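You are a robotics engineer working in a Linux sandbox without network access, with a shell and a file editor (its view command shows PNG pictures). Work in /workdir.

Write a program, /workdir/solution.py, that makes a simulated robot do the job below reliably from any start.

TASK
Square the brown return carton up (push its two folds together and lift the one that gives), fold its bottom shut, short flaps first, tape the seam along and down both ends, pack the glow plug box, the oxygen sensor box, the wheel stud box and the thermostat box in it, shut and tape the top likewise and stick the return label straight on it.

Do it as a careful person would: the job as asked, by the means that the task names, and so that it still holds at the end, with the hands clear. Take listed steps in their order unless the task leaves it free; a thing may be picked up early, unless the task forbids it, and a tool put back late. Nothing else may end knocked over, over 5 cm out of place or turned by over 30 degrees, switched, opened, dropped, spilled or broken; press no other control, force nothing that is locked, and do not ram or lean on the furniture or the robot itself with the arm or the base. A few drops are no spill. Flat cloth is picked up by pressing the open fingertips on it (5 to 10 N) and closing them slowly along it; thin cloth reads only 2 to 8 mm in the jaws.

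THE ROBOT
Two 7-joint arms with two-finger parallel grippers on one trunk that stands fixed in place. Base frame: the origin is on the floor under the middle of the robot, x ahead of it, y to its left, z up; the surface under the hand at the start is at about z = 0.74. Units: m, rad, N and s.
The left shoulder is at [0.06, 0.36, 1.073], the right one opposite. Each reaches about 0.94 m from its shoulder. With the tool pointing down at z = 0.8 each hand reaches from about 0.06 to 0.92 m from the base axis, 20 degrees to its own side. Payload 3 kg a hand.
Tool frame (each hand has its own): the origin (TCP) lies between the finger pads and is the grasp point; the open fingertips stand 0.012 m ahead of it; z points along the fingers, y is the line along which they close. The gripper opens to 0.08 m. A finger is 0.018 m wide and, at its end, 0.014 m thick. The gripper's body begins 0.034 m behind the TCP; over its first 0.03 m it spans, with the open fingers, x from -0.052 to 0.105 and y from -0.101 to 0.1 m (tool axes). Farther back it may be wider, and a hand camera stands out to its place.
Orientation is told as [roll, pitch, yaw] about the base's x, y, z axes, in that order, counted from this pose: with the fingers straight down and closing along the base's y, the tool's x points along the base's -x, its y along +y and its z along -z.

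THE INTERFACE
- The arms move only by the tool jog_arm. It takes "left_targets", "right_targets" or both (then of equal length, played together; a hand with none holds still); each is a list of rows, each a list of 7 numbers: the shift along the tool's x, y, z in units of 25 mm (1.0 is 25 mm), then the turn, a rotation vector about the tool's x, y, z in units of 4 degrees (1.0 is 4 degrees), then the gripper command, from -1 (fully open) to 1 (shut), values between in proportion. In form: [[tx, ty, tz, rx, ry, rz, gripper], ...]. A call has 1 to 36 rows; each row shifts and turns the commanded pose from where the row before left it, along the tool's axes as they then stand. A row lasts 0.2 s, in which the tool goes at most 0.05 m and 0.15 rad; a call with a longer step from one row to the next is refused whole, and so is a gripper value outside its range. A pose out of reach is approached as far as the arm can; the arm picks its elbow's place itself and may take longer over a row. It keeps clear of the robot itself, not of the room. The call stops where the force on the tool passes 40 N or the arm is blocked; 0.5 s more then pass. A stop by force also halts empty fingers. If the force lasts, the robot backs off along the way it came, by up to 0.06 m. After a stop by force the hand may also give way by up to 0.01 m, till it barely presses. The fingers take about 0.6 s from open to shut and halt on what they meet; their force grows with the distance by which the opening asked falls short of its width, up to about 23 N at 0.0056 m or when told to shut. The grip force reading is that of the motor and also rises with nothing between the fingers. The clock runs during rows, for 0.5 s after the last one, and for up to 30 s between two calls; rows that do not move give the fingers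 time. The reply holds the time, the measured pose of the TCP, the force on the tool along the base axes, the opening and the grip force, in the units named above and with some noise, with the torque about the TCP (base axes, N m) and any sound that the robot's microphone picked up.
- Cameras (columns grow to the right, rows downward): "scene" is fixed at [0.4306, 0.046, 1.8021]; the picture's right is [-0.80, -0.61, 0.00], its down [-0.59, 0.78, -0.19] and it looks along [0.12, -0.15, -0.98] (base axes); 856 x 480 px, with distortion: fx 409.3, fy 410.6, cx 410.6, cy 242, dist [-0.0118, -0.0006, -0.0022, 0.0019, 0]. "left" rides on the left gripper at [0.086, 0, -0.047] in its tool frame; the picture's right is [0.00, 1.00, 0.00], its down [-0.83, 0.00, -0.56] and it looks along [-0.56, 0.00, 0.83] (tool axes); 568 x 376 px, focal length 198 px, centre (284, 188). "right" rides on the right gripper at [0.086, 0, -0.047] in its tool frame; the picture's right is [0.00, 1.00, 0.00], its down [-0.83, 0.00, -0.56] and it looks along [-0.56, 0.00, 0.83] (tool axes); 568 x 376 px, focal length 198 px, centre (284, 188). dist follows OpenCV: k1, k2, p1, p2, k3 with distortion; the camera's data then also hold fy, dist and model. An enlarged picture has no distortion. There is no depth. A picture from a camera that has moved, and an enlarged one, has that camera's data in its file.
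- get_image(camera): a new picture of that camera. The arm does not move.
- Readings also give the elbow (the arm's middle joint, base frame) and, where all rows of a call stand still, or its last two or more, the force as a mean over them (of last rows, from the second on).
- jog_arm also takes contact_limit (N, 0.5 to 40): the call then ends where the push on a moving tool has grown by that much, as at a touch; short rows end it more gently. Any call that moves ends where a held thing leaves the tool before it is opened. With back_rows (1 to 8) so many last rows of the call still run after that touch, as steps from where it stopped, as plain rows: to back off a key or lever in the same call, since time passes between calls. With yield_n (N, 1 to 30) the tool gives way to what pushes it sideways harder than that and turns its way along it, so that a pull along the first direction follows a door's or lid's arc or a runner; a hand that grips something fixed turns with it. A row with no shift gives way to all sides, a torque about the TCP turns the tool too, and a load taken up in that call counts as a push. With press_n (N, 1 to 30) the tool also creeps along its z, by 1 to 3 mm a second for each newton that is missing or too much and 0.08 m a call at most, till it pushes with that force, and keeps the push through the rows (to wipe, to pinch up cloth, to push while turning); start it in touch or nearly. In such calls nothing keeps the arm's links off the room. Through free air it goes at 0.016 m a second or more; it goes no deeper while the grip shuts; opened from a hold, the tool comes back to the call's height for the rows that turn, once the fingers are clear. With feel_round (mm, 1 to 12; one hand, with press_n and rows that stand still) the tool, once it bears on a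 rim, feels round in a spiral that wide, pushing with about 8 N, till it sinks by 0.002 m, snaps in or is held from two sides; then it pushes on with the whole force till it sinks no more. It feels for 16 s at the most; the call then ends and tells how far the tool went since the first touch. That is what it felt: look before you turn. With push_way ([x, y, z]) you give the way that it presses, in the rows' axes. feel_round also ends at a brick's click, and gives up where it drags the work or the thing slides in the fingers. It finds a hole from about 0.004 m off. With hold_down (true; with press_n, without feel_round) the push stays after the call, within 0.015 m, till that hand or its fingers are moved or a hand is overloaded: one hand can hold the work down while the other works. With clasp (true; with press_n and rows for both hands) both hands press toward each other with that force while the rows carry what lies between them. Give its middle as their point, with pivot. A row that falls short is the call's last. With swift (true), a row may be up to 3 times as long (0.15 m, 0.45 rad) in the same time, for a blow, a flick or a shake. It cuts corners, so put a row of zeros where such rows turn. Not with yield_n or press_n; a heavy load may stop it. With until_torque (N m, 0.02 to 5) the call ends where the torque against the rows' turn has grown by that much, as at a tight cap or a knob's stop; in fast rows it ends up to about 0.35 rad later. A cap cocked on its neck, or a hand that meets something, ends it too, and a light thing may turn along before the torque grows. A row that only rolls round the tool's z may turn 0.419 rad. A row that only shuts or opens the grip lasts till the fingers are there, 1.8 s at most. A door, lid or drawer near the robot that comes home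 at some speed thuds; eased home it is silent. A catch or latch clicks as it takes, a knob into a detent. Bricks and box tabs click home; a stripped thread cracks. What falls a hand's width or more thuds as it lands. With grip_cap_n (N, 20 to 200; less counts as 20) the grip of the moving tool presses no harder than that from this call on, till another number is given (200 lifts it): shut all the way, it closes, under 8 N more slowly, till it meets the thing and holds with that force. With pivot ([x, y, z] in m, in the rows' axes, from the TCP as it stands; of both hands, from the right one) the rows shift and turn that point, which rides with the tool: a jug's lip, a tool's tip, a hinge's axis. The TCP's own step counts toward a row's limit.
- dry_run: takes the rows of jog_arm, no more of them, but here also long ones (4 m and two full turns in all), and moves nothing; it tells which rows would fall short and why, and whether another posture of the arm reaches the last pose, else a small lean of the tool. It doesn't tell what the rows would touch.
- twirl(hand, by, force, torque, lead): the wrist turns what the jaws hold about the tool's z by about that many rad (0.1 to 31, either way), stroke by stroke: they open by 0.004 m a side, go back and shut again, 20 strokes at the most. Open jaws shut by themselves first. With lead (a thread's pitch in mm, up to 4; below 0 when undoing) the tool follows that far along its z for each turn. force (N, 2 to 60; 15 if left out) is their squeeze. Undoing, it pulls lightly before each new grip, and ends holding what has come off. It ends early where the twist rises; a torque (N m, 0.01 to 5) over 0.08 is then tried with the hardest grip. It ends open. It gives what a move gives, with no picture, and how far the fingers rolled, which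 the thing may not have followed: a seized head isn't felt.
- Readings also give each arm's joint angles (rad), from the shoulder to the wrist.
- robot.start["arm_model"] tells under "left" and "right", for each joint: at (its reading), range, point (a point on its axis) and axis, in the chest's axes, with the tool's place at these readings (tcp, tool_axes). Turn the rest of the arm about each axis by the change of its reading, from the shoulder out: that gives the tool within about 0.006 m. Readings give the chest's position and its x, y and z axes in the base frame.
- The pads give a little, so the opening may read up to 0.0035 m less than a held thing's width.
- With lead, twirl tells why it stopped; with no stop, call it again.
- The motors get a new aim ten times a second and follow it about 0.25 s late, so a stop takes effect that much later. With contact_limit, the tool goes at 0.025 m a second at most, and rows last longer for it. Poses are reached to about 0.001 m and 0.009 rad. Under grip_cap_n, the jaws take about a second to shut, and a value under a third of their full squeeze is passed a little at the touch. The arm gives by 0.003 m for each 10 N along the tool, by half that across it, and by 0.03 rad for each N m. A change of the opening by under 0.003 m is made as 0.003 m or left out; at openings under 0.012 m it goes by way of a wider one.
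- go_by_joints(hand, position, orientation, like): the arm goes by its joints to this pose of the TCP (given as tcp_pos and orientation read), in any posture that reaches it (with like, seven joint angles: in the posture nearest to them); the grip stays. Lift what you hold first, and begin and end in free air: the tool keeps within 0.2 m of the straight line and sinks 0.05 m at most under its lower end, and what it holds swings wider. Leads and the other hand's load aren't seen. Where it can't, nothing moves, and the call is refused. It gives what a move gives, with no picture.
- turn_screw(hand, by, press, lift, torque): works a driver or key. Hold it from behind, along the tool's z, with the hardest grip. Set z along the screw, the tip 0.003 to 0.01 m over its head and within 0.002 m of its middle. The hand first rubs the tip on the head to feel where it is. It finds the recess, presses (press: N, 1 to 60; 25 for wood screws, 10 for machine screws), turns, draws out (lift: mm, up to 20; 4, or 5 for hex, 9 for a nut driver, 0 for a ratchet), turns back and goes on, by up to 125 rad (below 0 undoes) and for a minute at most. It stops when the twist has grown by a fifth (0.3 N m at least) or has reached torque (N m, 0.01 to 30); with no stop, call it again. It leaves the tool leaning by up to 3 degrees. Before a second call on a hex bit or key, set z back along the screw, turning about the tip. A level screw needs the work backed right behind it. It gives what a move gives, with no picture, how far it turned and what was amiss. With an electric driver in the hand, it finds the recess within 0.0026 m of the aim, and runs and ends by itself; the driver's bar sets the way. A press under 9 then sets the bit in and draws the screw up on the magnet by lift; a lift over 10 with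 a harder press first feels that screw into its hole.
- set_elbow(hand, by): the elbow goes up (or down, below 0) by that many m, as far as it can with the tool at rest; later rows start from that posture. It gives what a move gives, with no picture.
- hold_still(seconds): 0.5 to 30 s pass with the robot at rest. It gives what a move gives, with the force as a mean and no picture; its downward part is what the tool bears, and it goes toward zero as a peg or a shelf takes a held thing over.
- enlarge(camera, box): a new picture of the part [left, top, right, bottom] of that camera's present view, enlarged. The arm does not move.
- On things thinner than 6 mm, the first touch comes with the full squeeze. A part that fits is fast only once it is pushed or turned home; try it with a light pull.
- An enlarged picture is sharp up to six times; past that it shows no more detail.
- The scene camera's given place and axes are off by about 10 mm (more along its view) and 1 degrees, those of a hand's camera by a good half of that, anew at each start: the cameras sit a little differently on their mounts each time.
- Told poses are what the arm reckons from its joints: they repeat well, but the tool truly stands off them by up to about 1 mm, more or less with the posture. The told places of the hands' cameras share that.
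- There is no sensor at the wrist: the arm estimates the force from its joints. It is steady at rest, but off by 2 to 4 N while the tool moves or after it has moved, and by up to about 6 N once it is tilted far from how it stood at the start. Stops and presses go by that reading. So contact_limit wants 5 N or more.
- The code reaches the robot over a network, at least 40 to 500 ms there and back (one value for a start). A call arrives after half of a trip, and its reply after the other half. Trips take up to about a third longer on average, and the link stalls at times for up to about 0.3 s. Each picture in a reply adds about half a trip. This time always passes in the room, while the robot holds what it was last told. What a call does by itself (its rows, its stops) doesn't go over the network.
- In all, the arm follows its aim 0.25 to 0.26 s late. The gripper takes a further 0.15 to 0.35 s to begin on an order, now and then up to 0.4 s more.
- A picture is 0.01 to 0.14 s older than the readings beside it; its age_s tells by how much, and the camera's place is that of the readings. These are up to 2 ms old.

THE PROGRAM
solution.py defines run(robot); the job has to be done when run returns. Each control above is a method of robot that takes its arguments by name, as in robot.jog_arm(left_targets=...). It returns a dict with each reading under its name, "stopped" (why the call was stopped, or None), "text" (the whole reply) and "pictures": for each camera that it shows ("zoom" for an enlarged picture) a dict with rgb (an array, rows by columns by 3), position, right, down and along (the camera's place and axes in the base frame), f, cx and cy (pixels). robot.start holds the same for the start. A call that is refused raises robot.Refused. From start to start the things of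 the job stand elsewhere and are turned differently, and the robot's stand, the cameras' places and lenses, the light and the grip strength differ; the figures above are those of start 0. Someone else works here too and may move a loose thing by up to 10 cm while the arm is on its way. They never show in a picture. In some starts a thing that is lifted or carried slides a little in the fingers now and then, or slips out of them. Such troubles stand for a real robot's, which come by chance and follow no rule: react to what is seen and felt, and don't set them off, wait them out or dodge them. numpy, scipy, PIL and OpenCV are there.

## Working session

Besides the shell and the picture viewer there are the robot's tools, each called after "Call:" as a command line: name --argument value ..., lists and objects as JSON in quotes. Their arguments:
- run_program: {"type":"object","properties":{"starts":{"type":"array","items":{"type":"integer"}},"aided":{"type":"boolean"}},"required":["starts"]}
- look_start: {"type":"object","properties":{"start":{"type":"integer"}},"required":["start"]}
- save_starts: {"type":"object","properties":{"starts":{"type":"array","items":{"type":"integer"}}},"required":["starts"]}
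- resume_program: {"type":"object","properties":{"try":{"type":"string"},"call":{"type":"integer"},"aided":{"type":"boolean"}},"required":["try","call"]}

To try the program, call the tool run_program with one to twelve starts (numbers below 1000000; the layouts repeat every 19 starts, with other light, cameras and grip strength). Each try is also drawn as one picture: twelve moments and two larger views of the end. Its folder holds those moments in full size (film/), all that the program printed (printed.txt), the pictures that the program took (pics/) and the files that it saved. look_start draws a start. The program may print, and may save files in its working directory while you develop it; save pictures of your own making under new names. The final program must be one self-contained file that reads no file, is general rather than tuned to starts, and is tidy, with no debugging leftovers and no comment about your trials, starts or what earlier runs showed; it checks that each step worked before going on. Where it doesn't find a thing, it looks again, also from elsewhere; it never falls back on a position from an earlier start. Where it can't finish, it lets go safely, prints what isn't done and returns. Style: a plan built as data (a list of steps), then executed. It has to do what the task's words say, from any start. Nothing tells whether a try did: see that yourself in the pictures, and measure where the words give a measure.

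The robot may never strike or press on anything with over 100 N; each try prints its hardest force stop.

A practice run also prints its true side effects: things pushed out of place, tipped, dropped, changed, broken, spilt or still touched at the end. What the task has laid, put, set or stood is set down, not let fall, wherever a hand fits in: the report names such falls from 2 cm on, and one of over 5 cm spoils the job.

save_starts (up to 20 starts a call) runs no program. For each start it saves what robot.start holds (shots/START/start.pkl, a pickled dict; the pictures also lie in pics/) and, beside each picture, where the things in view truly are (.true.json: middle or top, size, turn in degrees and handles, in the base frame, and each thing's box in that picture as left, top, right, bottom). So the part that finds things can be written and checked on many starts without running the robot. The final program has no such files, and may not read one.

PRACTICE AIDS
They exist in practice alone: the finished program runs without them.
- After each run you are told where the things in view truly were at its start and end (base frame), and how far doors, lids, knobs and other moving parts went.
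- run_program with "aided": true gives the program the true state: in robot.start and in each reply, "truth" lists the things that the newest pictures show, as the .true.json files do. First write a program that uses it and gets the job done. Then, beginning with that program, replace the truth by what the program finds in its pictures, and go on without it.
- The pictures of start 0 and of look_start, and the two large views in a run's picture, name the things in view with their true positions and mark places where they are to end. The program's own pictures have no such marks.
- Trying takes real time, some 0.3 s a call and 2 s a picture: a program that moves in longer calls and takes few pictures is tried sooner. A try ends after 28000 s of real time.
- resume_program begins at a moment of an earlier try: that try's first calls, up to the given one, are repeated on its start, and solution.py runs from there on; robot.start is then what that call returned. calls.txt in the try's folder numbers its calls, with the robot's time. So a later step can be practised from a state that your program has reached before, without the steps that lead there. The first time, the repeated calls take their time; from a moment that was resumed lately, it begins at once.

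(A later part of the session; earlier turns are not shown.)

```bash
cd /workdir/src; cat c_4things.py c_9plan.py
```

```text
# ---------------------------------------------------------------- taking things and setting them down


def grip(job, hand, grasp, widths, force=GENTLE):
    """Comes down on a thing from just above, grips it and lifts it a little."""
    arms = job.arms
    arms.move(**{hand: grasp}, step=0.012, contact_limit=10)
    keep(job, hand, 'grasp')
    arms.move(**{hand: grasp.opened(0.0)}, grip_cap_n=force)
    say(job, 'grip', [hand])
    if not any(-0.004 < arms.gap(hand) - width < 0.003 for width in widths):
        raise Trouble('the fingers did not get a proper hold')
    job.taken_from.setdefault(hand, grasp)
    arms.move(**{hand: grasp.opened(0.0).raised(0.03)}, step=0.01)


def set_down(job, hand, pose, height):
    arms = job.arms
    arms.travel(height, **{hand: pose.opened(0.0).raised(0.025)}, step=0.03)
    arms.move(**{hand: pose.opened(0.0)}, step=0.005, contact_limit=9, must=False)
    say(job, 'set down', [hand])
    arms.move(**{hand: arms.aim[hand].opened(pose.gap)})
    del job.taken_from[hand]
    lift_hands(job, 0.1, hand)


def hover_over_box(job, name, others, *styles):
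    """Brings the left hand over a box and makes sure that it is still there; gives the grasp for it."""
    arms, seen = job.arms, None
    for _ in range(5):
        grasp, room = best_grasp(job.boxes[name], job.things(name) + others, *styles)
        if room < 0:
            raise Trouble(f'there is no room to take the {name}')
        above = grasp.raised(0.07).opened(OPEN)
        if seen and np.linalg.norm(above.p - arms.aim['left'].p) < 0.01 and np.linalg.norm(rotvec(above.R.T @ arms.aim['left'].R)) < 8 * D:
            arms.move(left=grasp.raised(0.03), step=0.02)
            return grasp
        arms.travel(0.25, left=above)
        seen = find_box(look(job, 'left'), name, job.boxes[name].frame.o)
        check(job, name, seen, 'hover room %.0f' % (room * 1000))
        if seen is None:
            break
        job.boxes[name] = seen
    locate_box(job, name)
    raise Trouble(f'the {name} was not where it had been seen')


def make_room(job):
    """Sets aside the boxes that are in the way of the work or too close to be taken."""
    sweep = whole_sweep(job)
    for _ in range(8):
        name = next_to_move(job, sweep)
        if name is None:
            return
        grasp = hover_over_box(job, name, [] if job.state == 'flat' else open_carton(job.carton), *ANY_GRASP)
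        there, pose = free_spot(job, name, grasp, sweep)
        grip(job, 'left', grasp, there.size[:2])
        set_down(job, 'left', pose, there.size[2] + 0.1)
        job.boxes[name] = there
        locate_box(job, name)
    raise Trouble('the boxes are still in the way')


def pack(job, name):
    """Sets a box down in the first row of the carton that has room; at the ends the hand rolls to clear the rim."""
    if name not in job.boxes:
        return
    arms, berth = job.arms, BERTHS[name]
    grasp = hover_over_box(job, name, open_carton(job.carton), berth[:2])
    size = job.boxes[name].size
    grip(job, 'left', grasp, size[:2])
    width = arms.gap('left')
    for y, roll in berth.rows:
        def at(z, share, gap=None):
            return inside_pose(job.carton, berth.x, y * share, z, berth.pitch, roll * share, gap)

        down = FLOOR * (2 if roll else 1) + size[2] * cos(roll) + width / 2 * sin(abs(roll)) + 0.0015
        arms.travel(0.26, left=at(0.26, 0), step=0.03)
        keep(job, 'left', 'held')
        arms.move(left=[at(0.2, 0.3), at(down + 0.07, 1)], step=0.02)
        arms.move(left=at(down, 1), step=0.008, contact_limit=12, must=False)
        reached = arms.pose('left').p[2] - TABLE
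        say(job, 'in %.0f' % ((reached - down) * 1000), ['left'])
        if reached - down + size[2] < 0.086:
            for gap in (width + 0.008, width + 0.024) if roll else (width + 0.009,):
                arms.move(left=at(reached, 1, gap))
        arms.move(left=[at(down + 0.07, 1), at(0.25, 0)], step=0.02)
        if not arms.holds('left'):
            del job.taken_from['left']
            locate_box(job, name)
            break
    if name in job.boxes:
        raise Trouble(f'the {name} is not in the carton')


# ---------------------------------------------------------------- the tape

def take_gun(job):
    for _ in range(4):
        seen = find_gun(look_at(job, 'right', job.gun.at(-0.02, 0), 0.25, job.gun.yaw), job.gun.at(*HUB))
        check(job, 'tape gun', seen, 'hover')
        if seen and agree(seen, job.gun):
            grasp = seen.pose(HANDLE + UP * 0.029, GUN_GRASP, 0.056)
            job.arms.move(right=[grasp.raised(0.08), grasp.raised(0.035)])
            return grip(job, 'right', grasp, [0.023], FIRM)
        locate_gun(job)
    raise Trouble('the tape gun is not where it seems to be')


def guide_gun(job, *way, step=0.008):
    """Moves the roller through spots (y, z, tilt); tells whether tape was heard coming off."""
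    job.arms.move(right=[gun_pose(job.carton, *spot) for spot in way], step=step, swing=0.07)
    return 'rip' in job.arms.heard


def tape_wall(job, side, start, end, tilt):
    """Presses the roller on an end wall till the tape takes, and rolls it from one height to another."""
    def roll_to(z, depth, step):
        return guide_gun(job, (side * (LENGTH + ROLLER_RADIUS - depth), z, tilt), step=step)

    roll_to(start, -0.012, 0.012)
    free = job.arms.force('right')
    for depth in np.arange(-0.005, 0.018, 0.0025):
        took = roll_to(start, depth, 0.004)
        if took or side * (job.arms.force('right') - free) @ job.carton.R[:, 1] > 6:
            break
    log('  wall d=%.1f F=%.1f' % (depth * 1000, side * (job.arms.force('right') - free) @ job.carton.R[:, 1]), took)
    took |= roll_to(start, depth + 0.002, 0.004)
    return [took, roll_to(end, depth + 0.003, 0.006)]


def tape_seam(job, rim, start, end):
    """Rolls along the seam in short stretches, keeping up the pressure."""
    arms = job.arms
    z = rim + ROLLER_RADIUS + 0.012
    guide_gun(job, (start, z, 10))
    free = arms.force('right')[2]
    z -= bear_down(job, TAPE_FORCE, 0.03, 'right')['right']
    took = []
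    for y in np.linspace(start, end, 4)[1:]:
        z -= np.clip((TAPE_FORCE - arms.force('right')[2] + free) / 3500, -0.002, 0.002)
        took.append(guide_gun(job, (y, z, 10), step=0.006))
        log('  seam z=%.1f F=%.1f' % ((z - rim - ROLLER_RADIUS) * 1000, arms.force('right')[2] - free), took[-1], end='')
    log()
    return took


def hold_carton(job, pose):
    job.arms.move(left=pose.raised(0.008), step=0.008)
    bear_down(job, 11, 0.025, 'left')
    say(job, 'hold', ['left'])


def tape(job, end):
    """Runs one strip up the right end wall, along the seam and down the left end wall, while the left hand holds the carton."""
    true_up(job, end)
    take_gun(job)
    arms, carton, rim = job.arms, job.carton, RIM[end]
    top, wall = rim + ROLLER_RADIUS, LENGTH + ROLLER_RADIUS
    arms.travel(rim + 0.13, left=seam_pose(carton, rim + 0.08))
    arms.raise_elbow('left')
    hold_carton(job, seam_pose(carton, rim))
    beside = Pose([max(job.front + 0.2, 0.52), carton.o[1] - 0.36, TABLE + 0.29], upright(), 0.0)
    arms.travel(0.15, right=beside, step=0.03)
    for angles in WAY_TO_TAPING:
        arms.take_posture('right', angles, beside.p)
    keep(job, 'right', 'held')
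    guide_gun(job, (-wall - 0.04, rim - 0.02, -50), step=0.02)
    took = tape_wall(job, -1, rim - 0.042, rim - 0.006, -50)
    guide_gun(job, (-wall - 0.004, rim + 0.002, -50), (-wall, top + 0.012, -25))
    took += tape_seam(job, rim, -0.116, -0.025)
    ways = [pinning_way(carton, rim, *spot) for spot in PINNING]
    arms.move(left=[seam_pose(carton, rim + 0.04), ways[0][0]])
    took += tape_seam(job, rim, -0.025, 0.116)
    guide_gun(job, (0.120, top + 0.01, 10), (wall, top + 0.007, 40), (wall + 0.01, rim + 0.004, 70))
    *over, pin = next((way for way in ways if arms.reaches(left=way + [way[-1].raised(-0.01)])), ways[-1])
    arms.move(left=over)
    hold_carton(job, pin)
    took += tape_wall(job, 1, rim - 0.008, rim - 0.043, 70)
    guide_gun(job, (wall + 0.015, rim - 0.043, 70))
    arms.move(left=over[::-1])
    park(job, 'left')
    guide_gun(job, (wall + 0.05, rim - 0.01, 70), (wall + 0.12, rim + 0.02, 70), step=0.012)
    log('  heard', arms.heard, np.int32(took))
    guide_gun(job, (wall + 0.06, rim + 0.07, 55), (0.08, rim + 0.06, 10), (-0.2, rim + 0.06, 0), step=0.03)
    put_gun_back(job)
    if not all(took):
        raise Trouble('the tape did not take all along')


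def put_gun_back(job):
    set_down(job, 'right', job.taken_from['right'], 0.2)
    job.arms.straighten('right')


# ---------------------------------------------------------------- the label

def take_label(job):
    arms = job.arms
    locate_label(job)
    label = job.label
    arms.travel(0.25, left=label_pose(label, -0.10, 0.2, 0.024))
    arms.move(left=label_pose(label, -0.07, 0.082, 0.024), step=0.02)
    arms.move(left=label_pose(label, -0.040, 0.075, 0.024), step=0.008)
    arms.move(left=[label_pose(label, -0.040, z, gap) for z, gap in ((0.076, 0.012), (0.078, 0.0), (0.080, 0.0), (0.082, 0.0), (0.082, 0.0))], grip_cap_n=FIRM)
    say(job, 'label', ['left'])
    arms.move(left=[label_pose(label, x, z, 0.0) for x, z in ((-0.05, 0.095), (-0.06, 0.13))], step=0.005)
    arms.move(left=label_pose(label, -0.06, 0.22, 0.0), step=0.012)


def dab(job, spot, x, y):
    """Presses a spot of the label down with the right hand's fingertips."""
    job.arms.move(right=[job.arms.aim['right'].at_height(LID + 0.04), dab_pose(spot, x, y, LID + 0.025), dab_pose(spot, x, y, LID + 0.005)], step=0.015)
    sunk = bear_down(job, 8, 0.016, 'right')
    say(job, 'dab %.1f' % (sunk['right'] * 1000))


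def stick_label(job):
    """Lays the label's free end on the near flap, pins it, lets go of the other end and presses all of it down."""
    arms, spot = job.arms, job.carton.shifted(-0.043, 0.0, -90)
    take_label(job)
    arms.travel(0.25, left=label_pose(spot, -0.004, LID + 0.11, 0.0), step=0.025)
    look_at_label = bring(job, right=lookout_pose('right', spot.at(0.12, 0, LID), 0.4)), look(job, 'right'), look(job, 'left')
    arms.move(left=label_pose(spot, -0.004, LID + 0.075, 0.0), step=0.01)
    arms.move(left=[label_pose(spot, x, LID + z, 0.0) for x, z in ((-0.023, 0.05), (-0.035, 0.025))], step=0.004)
    arms.travel(0.25, right=dab_pose(spot, 0.1, 0, LID + 0.06))
    dab(job, spot, 0.042, 0)
    arms.move(left=label_pose(spot, -0.031, LID + 0.03, 0.014))
    arms.move(left=label_pose(spot, -0.085, LID + 0.03, 0.014), step=0.004)
    park(job, 'left')
    for x, y in ((0.01, 0), (-0.02, 0), (-0.045, 0.02), (-0.045, -0.02), (0.045, -0.02), (0.045, 0.02)):
        dab(job, spot, x, y)
    middle = spot.at(0, 0, LID)
    seen = find_label(close_up(job, 'right', look_at(job, 'right', middle, 0.42), middle, 0.13), middle, LID)
    log('label', seen and (np.round(spot.local(seen.o) * 1000), wrap(seen.yaw - spot.yaw, 180)))
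    if seen is None or abs(wrap(seen.yaw - spot.yaw, 180)) > 7:
        raise Trouble('the label does not lie straight on the carton')


# ---------------------------------------------------------------- the plan

TRIES = 6
Step = namedtuple('Step', 'name action arguments result')
PLAN = [
    Step('check the cameras', calibrate, (), None),
    Step('find the things', survey, (), None),
    Step('choose where to work', lay_out_work, (), None),
    Step('square the carton up', square_up, (), 'tube'),
    Step('stand it bottom up', stand_up, (MIDDLE_TO_FLAP_END,), 'bottom open'),
    Step('fold the short bottom flaps', fold_short_flaps, ('bottom', -25, 150, 10), 'bottom half shut'),
    Step('fold the long bottom flaps', fold_long_bottom_flaps, (), 'bottom folded'),
    Step('tape the bottom', tape, ('bottom',), 'bottom taped'),
    Step('lay the carton on its side', lay_down, (), 'on its side'),
    Step('stand it on its bottom', stand_up, (MIDDLE_TO_SHUT,), 'top open'),
    Step('open the top wide', splay_flaps, (), 'top wide open'),
    *(Step('pack the ' + name, pack, (name,), 'top wide open') for name in BOXES),
    Step('fold the short top flaps', fold_short_flaps, ('top', -58, 108, 1), 'top half shut'),
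    Step('fold the long top flaps', fold_long_top_flaps, (), 'top folded'),
    Step('tape the top', tape, ('top',), 'top taped'),
    Step('stick the label on', stick_label, (), 'top taped'),
]


def let_go(job):
    """Backs the hands out of the work, puts back what they still hold and parks them."""
    arms = job.arms
    arms.resync()
    for hand in SIDE:
        start = arms.aim[hand]
        if hand in job.taken_from and arms.holds(hand):
            arms.move(**{hand: start.at_height(max(start.p[2] - TABLE, CARRYING[hand]))}, step=0.02, must=False)
            set_down(job, hand, job.taken_from[hand], CARRYING[hand])
        elif start.p[2] < TABLE + 0.32:
            start = start.opened(0.03 if arms.holds(hand) else None)
            back = start.moved(start.R[:, 2] * -0.05)
            arms.move(**{hand: start}, must=False)
            arms.move(**{hand: [back, back.at_height(0.33)]}, step=0.02, must=False)
        arms.straighten(hand)
        park(job, hand)
    job.taken_from.pop('left', None)


def carry_out(job, step, before, again):
    if again:
        let_go(job)
    if not step.result:
        return step.action(job)
    if again and before == 'flat':
        locate_blank(job)
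    elif again:
        see_carton(job, before, step.result)
    make_room(job)
    if job.state == before or step.action in (tape, fold_short_flaps):
        step.action(job, *step.arguments)
        see_carton(job, *({before, step.result} - {'flat'}))
    if job.state != step.result:
        raise Trouble('the carton is as it was')


def attempt(job, step):
    before = job.state
    for tries in range(TRIES):
        try:
            carry_out(job, step, before, tries > 0)
            return True
        except (Trouble, job.robot.Refused) as trouble:
            print(f'{step.name}: {trouble}')
            log('TROUBLE', trouble)
            tired(job, step, trouble)
            snap(job, f'trouble{job.robot.n}', (job.carton or Frame((0.6, -0.1), 0)).at(0, 0, 0.1), 0.7, show=('carton', 'box', 'gun'))
    return False


def run(robot):
    job = Job(robot)
    for number, step in enumerate(PLAN):
        if not attempt(job, step):
            print('Not done: ' + '; '.join(step.name for step in PLAN[number:]))
            try:
                let_go(job)
            except (Trouble, robot.Refused) as trouble:
                print(f'The hands are not parked: {trouble}')
            return
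    print('The carton is packed, taped and labelled.')
```

```bash
cd /workdir; dev/LL 70 74 | cut -c1-200; dev/LL 60 82 | cut -c1-200 | head -50
```

```text
##### 092_start74
#75 t=102 press [0.018 0.01 ] | l e=[1,0,9] F=[-1,2,14] g=0.0 | r e=[0,1,5] F=[-2,-1,12] g=0.0
[10  4 -7  2][ 12   4 -10   1][ 4  2 -6 -1][ 5  2 -4  0][ 4  3 -5  0][ 8  6 -8  1][11  9 -9  2][10  7 -7  4][ 5  4 -6  2]#102 t=156 hook0.005 | l e=[0,2,1] F=[2,2,3] g=0.0 | r e=[0,-2,5] F=[-3,-5,13] 
#104 t=162 over | r e=[-1,0,0] F=[-1,-2,2] g=0.0
#110   tube: [ 12. -47.] 2 fit 0.979 [] skew 1 [] err [43.  6.] 0.6 | lw=90
== 4 stand it bottom up @ 113 t=183.5
#118 t=195 pinch | l e=[0,1,2] F=[-1,2,4] g=3.4/39
#121 t=206 down | l e=[0,1,3] F=[1,2,6] g=3.4/39
#130   bottom open: [-1. -1.] 1 fit 0.986 [0.935] skew -6 [-2.  2.  8. -3.] err [ 1. -9.] 0.3 | lw=86
changed oxygen sensor box
== 5 fold the short bottom flaps @ 139 t=236.7
#143 t=248 short | l e=[1,-2,2] F=[4,0,5] g=80.0 | r e=[0,1,1] F=[0,3,6] g=80.0
#149   bottom half shut: [-1. -2.] 1 fit 0.984 [0.919] skew -0 [92. 88.  4. -3.] err [ 0. -2.] -0.5 | lbf=87 lw=89 rbf=90
changed oxygen sensor box
== 6 fold the long bottom flaps @ 158 t=279.4
#162 t=290 long | l e=[0,-2,6] F=[5,0,11] g=80.0 | r e=[0,-1,3] F=[-1,-2,8] g=80.0
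   astray {'left': array([ 5.,  0., -7.])}
#169   bottom folded: [ 1. -1.] 3 fit 0.980 [0.863] skew -2 [93. 95. 47. 51.] err [ 2. -3.] 0.8 | bbf=50 fbf=48 lbf=88 lw=88 rbf=90
== 7 tape the bottom @ 172 t=314.4
#179 t=327 grip | r e=[0,1,-1] F=[0,-1,4] g=22.0/40
#194 t=347 hold | l e=[1,-1,12] F=[3,1,20] g=79.0
   REFUSED go_by_joints it found no way there; nothing moved
   REFUSED go_by_joints it found no way there; nothing moved
   REFUSED go_by_joints it found no way there; nothing moved
   REFUSED go_by_joints it found no way there; nothing moved
   REFUSED go_by_joints it found no way there; nothing moved
TROUBLE the right arm finds no way into its posture
#204   S trouble202 bbf=90 carton=[-88,3,136]/-80/90 fbf=90 lbf=90 lw=88 rbf=90 red=[-1,-355,238]/36/81
#214 t=389 set down | r e=[-1,2,-1] F=[1,-1,-2] g=22.0/39
   astray {'left': array([ -0.,  -2., -10.])}
#226   bottom folded: [ 1. 22.] 3 fit 0.980 [0.958] skew -3 [99. 81. 50. 53.] err [ 2. -3.] 0.2 | bbf=53 fbf=53 lbf=89 lw=88 rbf=90
changed oxygen sensor box
#239   MOVED carton [  7 -13   0] -1
#245   bottom folded: [5. 1.] 2 fit 0.983 [] skew -4 [94. 97. 50. 54.] err [ 2. -3.] 0.4 | bbf=53 fbf=53 lbf=89 lw=88 rbf=90
changed oxygen sensor box
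#261 t=468 grip | r e=[0,1,-1] F=[0,0,1] g=22.0/39
#274 t=488 hold | l e=[0,-1,10] F=[1,2,17] g=79.0
   REFUSED go_by_joints it found no way there; nothing moved
   REFUSED go_by_joints it found no way there; nothing moved
   REFUSED go_by_joints it found no way there; nothing moved
TROUBLE the right arm finds no way into its posture
#282   S trouble280 bbf=90 carton=[-87,3,136]/-80/90 fbf=90 lbf=90 lw=88 rbf=90 red=[-3,-355,238]/34/81
#294 t=526 set down | r e=[1,0,0] F=[2,1,-3] g=22.0/39
#305   bottom folded: [ 6. 24.] 3 fit 0.980 [0.958] skew -4 [97. 96. 51. 54.] err [ 3. -3.] 0.1 | bbf=53 fbf=53 lbf=89 lw=88 rbf=90
#312   MOVED carton [  5 -16   0] -1
#318   bottom folded: [9. 2.] 2 fit 0.981 [] skew -5 [91. 97. 50. 54.] err [ 3. -3.] 0.4 | bbf=53 fbf=53 lbf=89 lw=88 rbf=90
changed oxygen sensor box
#334 t=596 grip | r e=[-1,0,-1] F=[0,1,2] g=22.0/39
#346 t=614 hold | l e=[2,-1,9] F=[2,2,21] g=79.0
   REFUSED go_by_joints it found no way there; nothing moved
   REFUSED go_by_joints it found no way there; nothing moved
   REFUSED go_by_joints it found no way there; nothing moved
TROUBLE the right arm finds no way into its posture
#354   S trouble352 bbf=90 carton=[-88,3,136]/-80/90 fbf=90 lbf=90 lw=88 rbf=90 red=[-7,-354,237]/33/82
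#364 t=649 set down | r e=[0,-1,0] F=[1,1,-1] g=22.0/39
#375   bottom folded: [ 9. 26.] 2 fit 0.981 [0.959] skew -3 [99. 97. 54. 54.] err [ 2. -3.] 0.5 | bbf=53 fbf=53 lbf=89 lw=88 rbf=90
   astray {'left': array([-1., -1., -8.])}
#383   MOVED carton [  8 -19   0] 0
#389   bottom folded: [15.  3.] 2 fit 0.981 [] skew -4 [95. 96. 50. 53.] err [ 3. -3.] 0.2 | bbf=53 fbf=53 lbf=89 lw=88 rbf=90
changed oxygen sensor box
#405 t=720 grip | r e=[0,0,0] F=[-3,0,6] g=22.0/39
#417 t=738 hold | l e=[0,1,10] F=[3,3,22] g=79.0
   REFUSED go_by_joints it found no way there; nothing moved
   REFUSED go_by_joints it found no way there; nothing moved
   REFUSED go_by_joints it found no way there; nothing moved
TROUBLE the right arm finds no way into its posture
ef script(job): steps(job)
RuntimeError: TIRED

#425   S fail bbf=90 carton=[-89,4,136]/-80/90 fbf=90 lbf=90 lw=88 rbf=90 red=[-10,-354,237]/33/81
END 425 t=751
##### 092_start82
#593   S trouble591 btf=90 carton=[87,3,52]/-89/90 ftf=90 glow=[8,67,21]/4/0 oxygen=[3,-84,30]/-176/0 rbf=90 red=[-11,-336,29]/5/0 rtf=90 thermostat=[52,2,28]/-88/0 wheel=[-18,0,23]/91/0
#604   top taped: [-3. -1.] -4 fit 0.969 [0.968] skew 4 [87. 92. 96. 88.] err [ 0. -1.] -0.9 | btf=90 ftf=90 ltf=90 lw=88 rtf=90
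#620 t=989 grip | r e=[-1,0,0] F=[-2,-2,2] g=22.1/40
#631 t=1004 hold | l e=[2,-1,6] F=[-3,3,11] g=79.8
   REFUSED go_by_joints it found no way there; nothing moved
  wall d=2.5 F=5.4 True
  seam z=0.1 F=11.3 True  seam z=0.8 F=8.2 True#657   !jog_arm right hand out of reach, approached as far as the arm can: row 5 (row 5: the arm would meet the other arm; short by 0.003 m and 0.0 rad)
TROUBLE a move was cut short: right hand out of reach, approached as far as the arm can: row 5 (row 5: the arm would meet the other arm; short by 0.003 m and 0.0 rad)
#659   S trouble657 bbf=90 btf=90 carton=[87,2,52]/-89/90 fbf=90 ftf=90 glow=[8,67,21]/4/0 lbf=90 ltf=90 lw=88 oxygen=[3,-84,30]/-176/0 red=[1,-59,265]/-90/90 thermostat=[52,1,28]/-88/0 wheel=[-18,0,2
#668   !jog_arm heard: snap
#669 t=1066 set down | r e=[-1,0,0] F=[0,-1,2] g=22.1/40
#680   top folded: [-2. -1.] -4 fit 0.969 [0.968] skew 4 [62. 90. 61. 62.] err [ 1. -0.] -0.4 | btf=90 ftf=90 ltf=90 lw=88 rtf=90
#689 t=1097 grip | r e=[0,1,0] F=[0,-2,4] g=22.1/39
#697 t=1110 hold | l e=[0,-1,0] F=[-2,2,11] g=79.6
   REFUSED go_by_joints it found no way there; nothing moved
  wall d=0.0 F=1.4 True
  seam z=-0.5 F=11.0 True  seam z=0.1 F=7.1 True#722   !jog_arm right hand out of reach, approached as far as the arm can: row 5 (row 5: the arm would meet the other arm; short by 0.005 m and 0.0 rad)
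TROUBLE a move was cut short: right hand out of reach, approached as far as the arm can: row 5 (row 5: the arm would meet the other arm; short by 0.005 m and 0.0 rad)
#724   S trouble722 bbf=90 btf=90 carton=[86,1,52]/-89/90 fbf=90 ftf=90 glow=[7,66,21]/4/0 lbf=90 ltf=90 lw=88 oxygen=[2,-85,30]/-176/0 red=[1,-62,265]/-90/90 thermostat=[51,1,28]/-88/0 wheel=[-19,-1,
#735   !jog_arm heard: snap
#736   !jog_arm stopped in row 6 (right hand): F changed by as much as was asked
#736 t=1175 set down | r e=[0,0,0] F=[1,0,-3] g=22.1/40
#747   top folded: [-2. -2.] -4 fit 0.974 [0.973] skew 4 [72. 89. 58. 62.] err [ 1. -2.] -0.9 | btf=90 ftf=90 ltf=90 lw=88 rtf=90
#756 t=1205 grip | r e=[0,1,0] F=[-3,-1,3] g=22.1/40
#765 t=1219 hold | l e=[0,0,4] F=[-2,2,10] g=79.8
   REFUSED go_by_joints it found no way there; nothing moved
  wall d=2.5 F=5.5 True
  seam z=0.1 F=12.0 True  seam z=1.0 F=7.3 True  seam z=0.5 F=6.5 True
  seam z=-0.3 F=10.8 True  seam z=0.2 F=11.2 True  seam z=0.8 F=9.1 True
#809 t=1291 hold | l e=[0,0,4] F=[-2,5,10] g=79.8
  wall d=5.0 F=6.1 True
#822   !jog_arm heard: snap
  heard  snap [1 1 1 1 1 1 1 1 1 1]
#826 t=1326 set down | r e=[0,0,1] F=[-1,-1,-4] g=22.1/40
#835   top folded: [-2. -3.] -4 fit 0.968 [0.964] skew 4 [73. 89. 63. 62.] err [ 1. -1.] -0.9 | btf=90 ftf=90 ltf=90 lw=88 rtf=90
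TROUBLE the carton is as it was
#839   S trouble837 btf=90 carton=[86,3,52]/-89/90 ftf=90 glow=[8,67,21]/4/0 oxygen=[2,-84,30]/-176/0 rbf=90 red=[-8,-331,29]/6/0 rtf=90 thermostat=[52,2,28]/-88/0 wheel=[-19,-1,23]/91/0
#850   top taped: [-2. -2.] -4 fit 0.972 [0.967] skew 4 [89. 90. 93. 89.] err [ 1. -1.] -0.9 | btf=90 ftf=90 ltf=90 lw=88 rtf=90
#859 t=1370 grip | r e=[1,0,1] F=[-1,0,4] g=22.1/40
#869 t=1384 hold | l e=[2,1,5] F=[-2,3,10] g=79.8
   REFUSED go_by_joints it found no way there; nothing moved
  wall d=5.0 F=6.5 True
  seam z=-0.5 F=8.3 True  seam z=-0.7 F=11.8 True#897   !jog_arm right hand out of reach, approached as far as the arm can: row 6 (row 6: the arm would meet the other arm; short by 0.003 m and 0.0 rad
TROUBLE a move was cut short: right hand out of reach, approached as far as the arm can: row 6 (row 6: the arm would meet the other arm; short by 0.003 m and 0.0 rad)
#899   S trouble897 bbf=90 btf=90 carton=[86,2,52]/-89/90 fbf=90 ftf=90 glow=[8,67,21]/4/0 lbf=90 ltf=90 lw=88 oxygen=[2,-83,30]/-176/0 red=[1,-54,265]/-95/89 thermostat=[52,1,28]/-88/0 wheel=[-19,0,2
#908   !jog_arm heard: snap
#909   !jog_arm stopped in row 6 (right hand): F changed by as much as was asked
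#909 t=1448 set down | r e=[0,0,0] F=[-2,0,-2] g=22.1/40
#920   top folded: [-2. -2.] -4 fit 0.972 [0.97] skew 4 [71. 86. 59. 63.] err [ 0. -1.] -0.9 | btf=90 ftf=90 ltf=90 lw=88 rtf=90
```

```bash
cd /workdir/src; cat c_1survey.py c_2layout.py z_dev.py
```

```text
# ---------------------------------------------------------------- looking round

CALIBRATION = {'left': ((0.55, 0.25, 0.45, 40, 12), (0.45, 0.35, 0.45, -5, 0), (0.55, 0.2, 0.45, -45, 12), (0.55, 0.14, 0.35, -15, 25), (0.52, 0.2, 0.45, 0, 15)),
               'right': ((0.55, -0.5, 0.45, -30, 12), (0.45, -0.6, 0.45, 15, 0), (0.55, -0.45, 0.45, 50, 12), (0.55, -0.36, 0.35, 20, 25), (0.52, -0.5, 0.45, 0, 15))}
SEARCH = {'left': ((0.13, 0), (0.25, -35), (-0.08, 0), (0.05, 30), (-0.25, -20)), 'right': ((-0.25, 0), (-0.55, 0), (-0.7, 25), (-0.4, -30), (0.0, 20))}


class Job:
    """The robot and what is known about the things so far."""

    def __init__(self, robot):
        self.robot, self.arms = robot, Arms(robot)
        self.cameras, self.ends = {}, {}
        self.front = self.poster = self.label = self.gun = None
        self.blank = self.blank_goal = self.station = self.lying_place = self.carton = None
        self.state = 'flat'
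        self.boxes, self.taken_from = {}, {}

    def fixtures(self):
        """What has to stay where it is."""
        blocks = [Block(self.label.shifted(0.026, 0), (0.12, 0.118, FEEDER_HEIGHT)), Block(self.label, (0.114, 0.076, FEEDER_HEIGHT))]
        blocks += [Block(self.gun.shifted(x, y), size) for x, y, size in GUN_PARTS]
        return blocks + [self.poster] * bool(self.poster)

    def things(self, *but):
        return self.fixtures() + [box for name, box in self.boxes.items() if name not in but]


def bring(job, height=0.36, **goals):
    away = {hand: goal for hand, goal in goals.items() if np.linalg.norm(job.arms.aim[hand].p - goal.p) > 0.003}
    if away:
        job.arms.travel(height, **away)


def park(job, *hands):
    bring(job, **{hand: PARK[hand] for hand in hands or SIDE})


def look(job, hand):
    return View(job.robot.get_image(camera=hand)['pictures'][hand], *job.cameras[hand])


def look_at(job, hand, *lookout):
    """A picture of a spot with one hand, the other being out of its way."""
    park(job, *(other for other in SIDE if other != hand))
    bring(job, **{hand: lookout_pose(hand, *lookout)})
    return look(job, hand)


def close_up(job, hand, view, spot, reach):
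    """An enlarged picture of the part of a view that lies about a spot."""
    middle, half = view.pixels(spot), view.focal * reach / ((spot - view.eye) @ view.R[:, 2])
    box = np.clip([middle - half, middle + half], 0, view.size)
    part = View(job.robot.enlarge(camera=hand, box=[int(v) for v in box.ravel()])['pictures']['zoom'], *job.cameras[hand])
    points = grid(spot, EX, EY, reach, reach / 20)
    shared = view.shows(points) & part.shows(points)
    part.table = view.table * (part.sample(points)[shared].sum() + 1) / (view.sample(points)[shared].sum() + 1)
    return part


def calibrate(job):
    """Takes pictures from several sides, to learn how the cameras sit on the hands and where the table's edges are."""
    arms, shots, fronts = job.arms, {hand: [] for hand in SIDE}, []
    for places in zip(*CALIBRATION.values()):
        arms.travel(0.33, **{hand: Pose([x, y, TABLE + z], upright(yaw, pitch), OPEN) for hand, (x, y, z, yaw, pitch) in zip(SIDE, places)})
        for hand in SIDE:
            shots[hand].append((job.robot.get_image(camera=hand)['pictures'][hand], arms.pose(hand).opened(OPEN)))
    for hand, side in SIDE.items():
        correction, agreeing = camera_correction(shots[hand])
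        log(hand, agreeing, end=' ')
        if agreeing < 25:
            raise Trouble(f'the pictures of the {hand} camera do not fit together')
        view = View(shots[hand][-1][0], correction)
        view.table = table_colour(view)
        job.cameras[hand] = correction, view.table
        front, job.ends[hand] = find_table(view, side)
        fronts.append(front)
    job.front = float(np.mean(fronts))


def locate(job, name, hand, last, spots, find, reach):
    """Looks for a thing where it last was, and then from several places over the table."""
    lookouts = [(np.array([job.front + 0.22, y, TABLE]), 0.52, yaw) for y, yaw in SEARCH[hand]]
    for lookout in lookouts if last is None else [(last, 0.32 + reach / 2), *lookouts]:
        view = look_at(job, hand, *lookout)
        for spot in sorted(spots(view), key=lambda spot: np.linalg.norm(spot - lookout[0])):
            found = find(close_up(job, hand, view, spot, reach), spot)
            if found:
                check(job, name, found, lookout[1:] if len(lookout) > 2 and last is not None else '')
                return found
    raise Trouble(f'the {name} is nowhere to be seen')


def locate_box(job, name):
    """Finds a box on the table, or strikes it off the list if it is in the carton."""
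    if job.state == 'top wide open':
        park(job, 'right')
        bring(job, 0.25, left=inside_pose(job.carton, -0.05, 0, 0.25, 25, gap=OPEN))
        if shows_inside(look(job, 'left'), job.carton, name):
            check(job, name, job.carton, 'packed')
            del job.boxes[name]
            return
    last = job.boxes[name].frame.o if name in job.boxes else None
    job.boxes[name] = locate(job, name, 'left', last, lambda view: spots_of(view, 0.04, 0.0007, 0.009, box_colour(name)),
                             lambda view, spot: find_box(view, name, spot), 0.1)


def locate_label(job):
    job.label = locate(job, 'return label', 'left', job.label and job.label.at(0, 0, FEEDER_HEIGHT),
                       lambda view: spots_of(view, FEEDER_HEIGHT, 0.005, 0.012, paper), find_label_on_feeder, 0.12)


def locate_gun(job):
    job.gun = locate(job, 'tape gun', 'right', job.gun and job.gun.o, hub_spots, find_gun, 0.22)


def locate_blank(job):
    job.blank = locate(job, 'flat carton', 'right', job.blank and job.blank.at(0, -0.085),
                       lambda view: spots_of(view, 0.01, 0.05, 0.2, bare_board), find_blank, 0.26)


def survey(job):
    locate_label(job)
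    for name in BOXES:
        locate_box(job, name)
    job.poster = find_poster(look_at(job, 'right', np.array([job.front + 0.35, job.ends['left'] - 0.63, TABLE]), 0.52, 0, 5), job.front)
    locate_blank(job)
    locate_gun(job)


def agree(one, other, period=360):
    return np.linalg.norm(one.o - other.o) < 0.008 and abs(wrap(one.yaw - other.yaw, period)) < 7


def see_carton(job, *states):
    """Finds the carton, in whichever of the states fits best, and looks anew for boxes that are no longer where they were."""
    for yaw, steepest in ((0, 5), (35, 0), (-35, 10)):
        watch = {'right': lookout_pose('right', job.carton.at(0, 0, 0.15), 0.56, job.carton.yaw + yaw, steepest),
                 'left': lookout_pose('left', np.array([job.front + 0.2, 0.24, TABLE]), 0.5) if job.boxes else PARK['left']}
        bring(job, **watch)
        view = look(job, 'right')
        fits = {state: find_carton(view, job.carton, *STATES[state], job.things()) for state in states}
        state = max(fits, key=lambda state: fits[state][1])
        carton, share, skew, angles = fits[state]
        check_carton(job, state, carton, share, skew, angles, {k: round(v[1], 3) for k, v in fits.items() if k != state})
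        if share > 0.9 and abs(skew) < 0.014:
            job.carton, job.state = carton, state
            return notice_changes(job)
    raise Trouble('the carton does not have the shape that it should')


def notice_changes(job):
    view = look(job, 'left') if job.boxes else None
    for name, box in list(job.boxes.items()):
        seen = find_box(view, name, box.frame.o, least=0.7)
        if view.shows(box.corners()).all() and not (seen and agree(seen.frame, box.frame, 90)):
            log('changed', name)
            locate_box(job, name)
    park(job)


# ---------------------------------------------------------------- where to work

ORIGIN = Frame((0, 0), 0)
STATION_X, STATION_Y = (0.485, 0.645), (-0.25, -0.15)


def sheet(x0, x1, y0, y1, z):
    return lattice(np.linspace(x0, x1, 12), np.linspace(y0, y1, 16), [z])


def low_points(poses, *more):
    """The points of the hands at these poses about the origin, and more, that are low enough to meet something."""
    points = np.vstack([ORIGIN.local(hand_points(pose)) for pose in poses] + list(more))
    return points[(points[:, 2] < 0.11) | (points[:, 0] > 0.15)]


def squaring_sweep():
    poses = [pose for stage in ((2, -0.008), (30,), (60,), (95,)) for pose in squaring_poses(ORIGIN, *stage)]
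    poses += [rolled_pose(ORIGIN.shifted(0, -SHIFT - 0.01), WIDTH, 0, pinch_pose(0.05, back)) for back in (0, 0.04)]
    return low_points(poses, sheet(-0.14, 0.14, -0.315, 0.135, 0))


def station_sweep():
    poses = [rolled_pose(ORIGIN, MIDDLE_TO_FLAP_END, 0, clasp_pose(hand, off)) for hand in SIDE for off in (0, 0.02)]
    poses += [splay_pose(ORIGIN, hand, kind, -SPLAY[kind][hand]) for hand in SIDE for kind in SPLAY]
    return low_points(poses, sheet(-0.1, 0.1, -0.135, 0.135, 0), sheet(-0.175, 0.175, -0.21, 0.21, RIM['top'] - 0.015))


def closing_sweep():
    rim = RIM['top']
    poses = [folding_pose(ORIGIN, hand, kind, rim, angle) for hand in SIDE for kind in SPLAY for angle in (-60, -30, 0, 30)]
    poses += [gun_pose(ORIGIN, LENGTH + y, rim + z, 70) for y, z in ((0.006, -0.045), (0.03, -0.045), (0.07, 0))]
    return low_points(poses + [seam_pose(ORIGIN, rim)], sheet(-0.03, 0.03, LENGTH, LENGTH + 0.2, rim - 0.06))


def laying_sweep():
    poses = [rolled_pose(ORIGIN, WIDTH + off, 90, clasp_pose(hand, off)) for hand in SIDE for off in (0, 0.012)]
    poses += [rolled_pose(ORIGIN, WIDTH, 0, pinch_pose(0.05, back)) for back in (0, 0.04)]
    return low_points(poses, sheet(-0.14, 0.06, -0.135, 0.135, 0))


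def room_for(points, blocks):
    return min(block.distance(points) for block in blocks)


def in_the_way(job, points):
    return [name for name, box in job.boxes.items() if box.distance(points) < 0.014]


def sliding_sweep(blank, goal):
    return np.vstack([blank.toward(goal, share).place(sheet(-0.136, 0.136, -0.29, 0.12, 0)) for share in (0.25, 0.5, 0.75)])


def rolling_sweep(goal, station):
    tube = goal.shifted(0, -SHIFT - 0.01)
    return np.vstack([tube.toward(station.shifted(-0.1, 0), share).place(sheet(-0.14, 0.14, -0.13, 0.13, 0)) for share in (0.3, 0.6)])


def crowding(lying):
    """How much too near the left wrist comes to the right arm's foot when it takes the lying carton there."""
    return max(0, 0.21 - np.linalg.norm((lying.at(-0.36, LENGTH) - SHOULDER['right'])[:2]))


def choose_station(job):
    """The spot for the standing carton: in reach of both arms, well on the table and clear of the fixtures."""
    sweep, closing, fixtures = station_sweep(), closing_sweep(), job.fixtures()

    def merit(station):
        points = station.place(sweep)
        room = min(room_for(points, fixtures), room_for(station.place(closing), fixtures), 0.025)
        far = np.linalg.norm((station.o - SHOULDER['left'])[:2])
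        return (room - 2 * max(0, far - 0.775) - 2 * max(0, job.front + 0.125 - station.o[0])
                - 0.06 * np.linalg.norm(station.o[:2] - [0.58, -0.2]) - 0.001 * len(in_the_way(job, points)))

    spots = lattice(np.linspace(*STATION_X, 17), np.linspace(*STATION_Y, 9), [0])
    return max((Frame(spot, np.interp(spot[0], [0.48, 0.55, 0.6, 0.65], [4, 8, 8, 6])) for spot in spots), key=merit)


def choose_lying_place(job):
    """The spot near the station where the carton rests halfway through being turned over."""
    sweep, fixtures = laying_sweep(), job.fixtures()

    def merit(place):
        return (min(room_for(place.place(sweep), fixtures), 0.022) - max(0, job.front + 0.1 - place.o[0]) - crowding(place)
                - 0.05 * np.linalg.norm(job.station.local(place.o) - [0.03, 0, 0]) - 0.0002 * abs(place.yaw - job.station.yaw))

    offsets = lattice(np.linspace(-0.03, 0.06, 7), np.linspace(-0.04, 0.06, 6), [-15, -10, -5, 0, 5, 10])
    return max((job.station.shifted(*offset) for offset in offsets), key=merit)


def choose_blank_goal(job):
    """The spot near the station where there is room to square the carton up."""
    sweep, fixtures = squaring_sweep(), job.fixtures()

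    def merit(goal):
        points = np.vstack([goal.place(sweep), rolling_sweep(goal, job.station)])
        room = min(room_for(points, fixtures), room_for(sliding_sweep(job.blank, goal), fixtures) + 0.015, 0.022)
        reach = reach_room('left', squaring_poses(goal, 95)[0])
        off = job.station.local(goal.o)[:2] - [0.01, 0.09]
        return (room - max(0, 0.02 - reach) - max(0, job.front + 0.11 - goal.at(0, -0.1)[0]) - crowding(goal.shifted(0, -SHIFT))
                - 0.05 * np.linalg.norm(off) - 0.0002 * abs(goal.yaw - job.station.yaw) - 0.002 * len(in_the_way(job, points)))

    offsets = lattice(np.linspace(-0.09, 0.09, 10), np.linspace(-0.04, 0.18, 12), [-20, -15, -10, -5, 0, 5, 10])
    return max((job.station.shifted(*offset) for offset in offsets), key=merit)


def lay_out_work(job):
    job.station = choose_station(job)
    job.blank_goal, job.lying_place = choose_blank_goal(job), choose_lying_place(job)
    log('station', np.round(job.station.o[:2], 3), 'goal', np.round(job.station.local(job.blank_goal.o)[:2], 2), round(job.blank_goal.yaw), 'lying', np.round(job.station.local(job.lying_place.o)[:2], 2), round(job.lying_place.yaw))


def whole_sweep(job):
    """All the room that the work on the carton still needs."""
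    sweeps = [job.station.place(station_sweep()), job.lying_place.place(laying_sweep())]
    if job.state in ('flat', 'tube'):
        sweeps += [job.blank_goal.place(squaring_sweep()), sliding_sweep(job.blank, job.blank_goal), rolling_sweep(job.blank_goal, job.station)]
    return np.vstack(sweeps)


def open_carton(frame):
    return [Block(frame, (2 * WIDTH, 0.38, 0.17)), Block(frame, (0.32, 2 * LENGTH, 0.17))]


def grasp_merit(grasp, others):
    if wrist_room('left', grasp) < 15 or reach_room('left', grasp) < 0.01:
        return -1.0
    return min(clearance([grasp, grasp.raised(0.02)], others), 0.014 - 0.018 * abs(grasp.R[2, 1])) + 1e-5 * wrist_room('left', grasp)


def best_grasp(box, others, *styles):
    """The grasp of a box that leaves the most room to the others, and that room."""
    grasps = [grasp for style in styles for grasp in box_grasps(box, *style)]
    merits = [grasp_merit(grasp, others) for grasp in grasps]
    return grasps[int(np.argmax(merits))], max(merits)


def free_spot(job, name, grasp, sweep):
    """A place near a box where it is out of the way and can be taken up again, and the hand's pose there."""
    box, others = job.boxes[name], job.things(name)
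    spots = lattice(np.arange(max(job.front + 0.065, 0.33), 0.9, 0.02), np.arange(-0.1, job.ends['left'] - 0.055, 0.02), [0, 45, -45, 90, -90])
    spots = sorted(spots, key=lambda spot: np.linalg.norm(spot[:2] - box.frame.o[:2]) + 0.0005 * abs(spot[2]))
    for margin, (x, y, yaw) in product((0.028, 0.017), spots):
        there = Block(Frame((x, y), box.frame.yaw + yaw), box.size)
        if x > job.front + 0.42 or there.distance(sweep) < margin or min(there.gap_to(other) for other in others) < 1.25 * margin:
            continue
        pose = there.frame.pose(box.frame.local(grasp.p), box.frame.R.T @ grasp.R, grasp.gap)
        if grasp_merit(pose, others) > 0.008 and best_grasp(there, others + open_carton(job.station), BERTHS[name][:2])[1] > 0.011:
            return there, pose
    raise Trouble(f'there is no free place for the {name}')


def next_to_move(job, sweep):
    """The box to move next, if any is in the way or stands too close to be taken for packing."""
    names = list(job.boxes)
    cramped = [name for k, name in enumerate(names)
               if best_grasp(job.boxes[name], job.things(*names[:k + 1]) + open_carton(job.station), BERTHS[name][:2])[1] < 0.007]
    wanted = in_the_way(job, sweep) + cramped
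    if not wanted:
        return None
    room = {name: best_grasp(box, job.things(name), *ANY_GRASP)[1] for name, box in job.boxes.items()}
    name = max(wanted, key=lambda name: (min(room[name], 0.005), job.boxes[name].frame.o[1]))
    if room[name] < 0.003:
        neighbours = [other for other in names if other != name and room[other] > 0.003 and job.boxes[other].gap_to(job.boxes[name]) < 0.06]
        return min(neighbours, key=lambda other: job.boxes[other].gap_to(job.boxes[name]), default=name)
    return name




# ---------------------------------------------------------------- DEV
import pickle, traceback
ARM_MODEL = {'left': {'axis': [[0.0, 0.0, -1.0], [0.2298, 0.9732, 0.0], [0.0344, -0.0081, -0.9994], [0.309, 0.9511, 0.0029], [-0.8424, 0.2722, 0.4651], [0.3071, 0.9517, -0.0007], [0.0015, 0.0003, 1.0]], 'point': [[0.06, 0.36, 0.0], [0.06, 0.36, 0.0], [0.0491, 0.3626, 0.3158], [0.1275, 0.3371, 0.3187], [0.4874, 0.2205, 0.2132], [0.4874, 0.2205, 0.2132], [0.571, 0.1934, 0.106]], 'at': [0.23178, -0.03543, 0.08238, 2.08986, 0.00419, 1.08839, 0.31398], 'tcp': [0.5709, 0.1934, 0.006], 'tool_axes': [[-1.0, -0.0018, 0.0015], [-0.0018, 1.0, -0.0003], [-0.0015, -0.0003, -1.0]]}, 'right': {'axis': [[0.0, 0.0, 1.0], [-0.0637, 0.998, 0.0], [-0.1539, -0.0098, 0.988], [-0.1337, 0.991, -0.011], [0.8572, 0.1101, -0.5032], [-0.1268, 0.9919, 0.001], [-0.0025, 0.0007, -1.0]], 'point': [[0.06, -0.36, 0.0], [0.06, -0.36, 0.0], [0.0114, -0.3631, 0.3122], [0.0921, -0.3521, 0.3249], [0.4623, -0.3035, 0.203], [0.4623, -0.3035, 0.203], [0.5493, -0.2922, 0.0958]], 'at': [0.0637, -0.15481, 0.07121, 2.25252, 0.01379, 1.04598, 0.12689], 'tcp': [0.5491, -0.2922, -0.0042], 'tool_axes': [[-1.0, -0.0002, 0.0025], [-0.0002, 1.0, 0.0007], [-0.0025, 0.0007, -1.0]]}}
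KEEP = True
def log(*a, **k):
    with open('log.txt', 'a') as f: print(*a, file=f, **k)
class Spy:
    """Counts calls, logs moves."""
    def __init__(s, robot): s._r = robot; s.n = 0; s.Refused = robot.Refused; s.start = dict(robot.start); s.start.setdefault('arm_model', ARM_MODEL); s.truth = {}; s.k = 0; s.read = {}; s.tag = ''; s.note(robot.start)
    def note(s, o):
        for t in o.get('truth') or []:
            n = t['name'].replace('brown return ', ''); old = s.truth.get(n); s.truth[n] = t
            if old and 'centre' in t and (n == 'carton' and not s.tag.startswith(('square', 'stand', 'lay')) or 'carton' not in n) and not any(0.001 < r.get(h+'_finger_gap', 0) and r[h+'_gripper_force'] > 8 for h in SIDE for r in (o, s.read)) and 'label' not in s.tag and np.linalg.norm(np.subtract(t['centre'], old['centre'])) > 0.012 and not ('box' in n and t['centre'][1] < -0.06):
                log(f'#{s.n}   MOVED', n, np.int32(np.subtract(t['centre'], old['centre'])*1000), round(t['yaw']-old['yaw']))
    def __getattr__(s, name):
        def call(**kw):
            try: o = getattr(s._r, name)(**kw)
            except s.Refused as e: log('   REFUSED', name, str(e)[:200]); raise
            s.n += 1; s.note(o); s.last = o
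            if 'left_tcp_pos' in o: s.read = o
            if name in ('get_image', 'enlarge') and KEEP:
                d = {k: v for k, v in {**s.read, **o}.items() if k != 'pictures'}; (p,) = o['pictures'].values(); d['pic'] = dict(p, rgb=cv2.imencode('.png', p['rgb'])[1]); d['kw'] = kw; d['all'] = dict(s.truth); d['tag'] = s.tag
                pickle.dump(d, open(f'p{s.n:04d}.pkl', 'wb'))
            extra = [l for l in o['text'].split('\n') if l and not l.startswith(('t:', 'left_', 'right_', 'chest', 'stops so', 'left joints allow', 'right joints allow', 'every row', 'heard: rip'))]
            if extra and name not in ('get_image', 'enlarge', 'set_elbow'): log(f'#{s.n}   !{name}', ' | '.join(x.split('; the commanded')[0].replace('the force on the tool', 'F').replace('(the readings are from after the stop)', '') for x in extra)[:200])
            return o
        return call
def say(job, tag, hands=('left', 'right')):
    A = job.arms; s = f'#{job.robot.n} t={A.now["t"]:.0f} {tag}'
    for h in hands:
        e = (A.pose(h).p-A.aim[h].p)*1000
        s += f' | {h[0]} e={np.round(e).astype(int).tolist()} F={np.round(A.force(h)).astype(int).tolist()} g={A.gap(h)*1000:.1f}' + (f'/{A.now[h+"_gripper_force"]:.0f}' if 0.001 < A.gap(h) < 0.07 else '')
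    log(s.replace(', ', ','), '@@', *[np.round(A.now[h+'_joint angles'], 1).tolist() for h in hands])
def snap(job, name=None, at=None, size=0.5, cam='scene', show=('carton',)):
    R = job.robot
    o = R.get_image(camera=cam); p = o['pictures'][cam]; T = o.get('truth') or []
    if at is not None and name:
        d = at-p['position']; z = d@p['along']; u, v = p['cx']+p['f']*(d@p['right'])/z, p['cy']+p['f']*(d@p['down'])/z; half = p['f']*size/2/z; H, W = p['rgb'].shape[:2]
        p = R.enlarge(camera=cam, box=[int(x) for x in (max(0, u-half*W/H), max(0, v-half), min(W, u+half*W/H), min(H, v+half))])['pictures']['zoom']
    if name: cv2.imwrite(name+'.png', p['rgb'][:, :, ::-1] if cam == 'scene' else p['rgb'][::-1, ::-1, ::-1])
    s = []
    for t in T:
        n = t['name']
        if not any(w in n for w in show) or 'feeder' in n or ('inside' in n and 'inside' not in show): continue
        if 'now' in t:
            if abs(t['now']) > 2.5 and not n.endswith(('back wall', 'right wall')): s.append(''.join(w[0] for w in n.split()[3:])+'=%.0f' % t['now'])
        else:
            c = np.array(t.get('centre') or t['top']); c = job.carton.local(c) if getattr(job, 'carton', None) else c
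            if c[1] < 0.2 or 'box' not in n or 'all' in show: s.append(f"{n.replace('brown return ', '').replace('carton in', 'in').split()[0]}={np.round(c*1000).astype(int).tolist()}/{t['yaw']:.0f}/{t.get('tilt', '')}")
    log(f'#{R.n}   S', name or '', ' '.join(sorted(s)).replace(', ', ','))
def keep(job, hand, tag):
    R = job.robot; t = R.tag; R.tag = tag; R.get_image(camera=hand); R.tag = t; p = job.arms.pose(hand)
    for n, t in R.truth.items():
        if n in BOXES or 'gun' in n:
            d = (np.array(t['centre'])-p.p) @ p.R*1000
            if np.linalg.norm(d) < 70:
                if tag == 'grasp': R.rel = d
                elif np.abs(d-R.rel).max() > 4: log(f'#{R.n}   SLID', n, np.round(d-R.rel), 'tilt', t.get('tilt'))
def mark(job): log('RESUME', job.robot.n, 't=%.1f' % job.arms.now['t']); pickle.dump({k: plain(v) for k, v in vars(job).items() if k not in ('robot', 'arms', 'overview')}, open(f'job{job.robot.n}.pkl', 'wb'))
def plain(v):
    if isinstance(v, Frame): return f'Frame({v.o[:2].tolist()}, {float(v.yaw)})'
    if isinstance(v, Block): return f'Block({plain(v.frame)}, {v.size.tolist()}, {v.lean})'
    if isinstance(v, Pose): return f'Pose({v.p.tolist()}, np.array({v.R.tolist()}), {v.gap})'
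    if isinstance(v, np.ndarray): return f'np.array({v.tolist()})'
    if isinstance(v, tuple): return '(' + ''.join(plain(x) + ', ' for x in v) + ')'
    if isinstance(v, np.floating): return repr(float(v))
    if isinstance(v, dict): return '{' + ', '.join(f'{k!r}: {plain(x)}' for k, x in v.items()) + '}'
    return repr(v)
def check(job, name, found, note):
    t = job.robot.truth.get({'tape gun': 'red tape gun', 'flat carton': 'carton'}.get(name, name)); f = getattr(found, 'frame', found)
    s = f'#{job.robot.n}   see {name} {note or ""}'
    if f is None: return log(s, 'NONE')
    if note == 'packed': return log(s, t and (np.round(f.local(np.array(t['centre']))*1000), round(wrap(t['yaw']-f.yaw, 90)), t.get('tilt')))
    if name in BOXES and tuple(found.size) != BOXES[name]: s += ' FACE'
    if t:
        e = (f.o[:2]-t['centre'][:2])*1000; dy = wrap(f.yaw-t['yaw'], 90)
        if note == 'packed': s += f" z={(t['centre'][2]-TABLE)*1000:.0f} tilt={t.get('tilt', '')}"
        if np.abs(e).max() > 3 or abs(dy) > 3 or note == 'packed' or 'FACE' in s: log(s, 'err', np.round(e), round(dy))
    elif note == 'packed' or 'FACE' in s: log(s)
def check_carton(job, state, carton, share, skew, angles, others):
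    T = job.robot.truth; s = f'#{job.robot.n}   {state}: {np.round(job.station.local(carton.o)[:2]*1000)} {carton.yaw-job.station.yaw:.0f} fit {share:.3f} {list(map(float, others.values()))} skew {skew*1000:.0f} {np.round(angles)}'
    t = T.get('carton inside')
    if t:
        s += f" err {np.round((carton.o[:2]-(t.get('centre') or t['top'])[:2])*1000)} {wrap(carton.yaw-t['yaw'], 90):.1f} | "
        s += ' '.join(''.join(w[0] for w in n.split()[1:])+'=%.0f' % t['now'] for n, t in sorted(T.items()) if 'now' in t and abs(t['now']) > 2.5 and not n.endswith(('back wall', 'right wall')) and not ('top' in state and 'bottom' in n))
    log(s)
def tired(job, step, trouble):
    key = step.name, str(trouble)[:22]; job.robot.seen = getattr(job.robot, '__dict__').get('seen', []) + [key]
    if job.robot.seen.count(key) >= 4: raise RuntimeError('TIRED')
_print = print
def print(*a, **k):
    if 'file' in k or a[0].startswith(('Not', 'The')): _print(*a, **k)
STATE = None
def run(robot):
    job = Job(Spy(robot))
    if STATE:
        for k, v in STATE.items(): setattr(job, k, eval(v))
    try: script(job)
    except Exception: log(traceback.format_exc()[-500:]); snap(job, 'fail', (job.carton or Frame((0.6, -0.1), 0)).at(0, 0, 0.1), 0.7, show=('carton', 'box', 'gun'))
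    log('END', job.robot.n, 't=%.0f' % job.arms.now['t'])
def steps(job, first=0, last=99):
    for k, step in list(enumerate(PLAN))[first:last]:
        log('==', k, step.name, end=' '); mark(job); job.robot.tag = step.name
        if not attempt(job, step): let_go(job); raise Trouble('GAVE UP')
```

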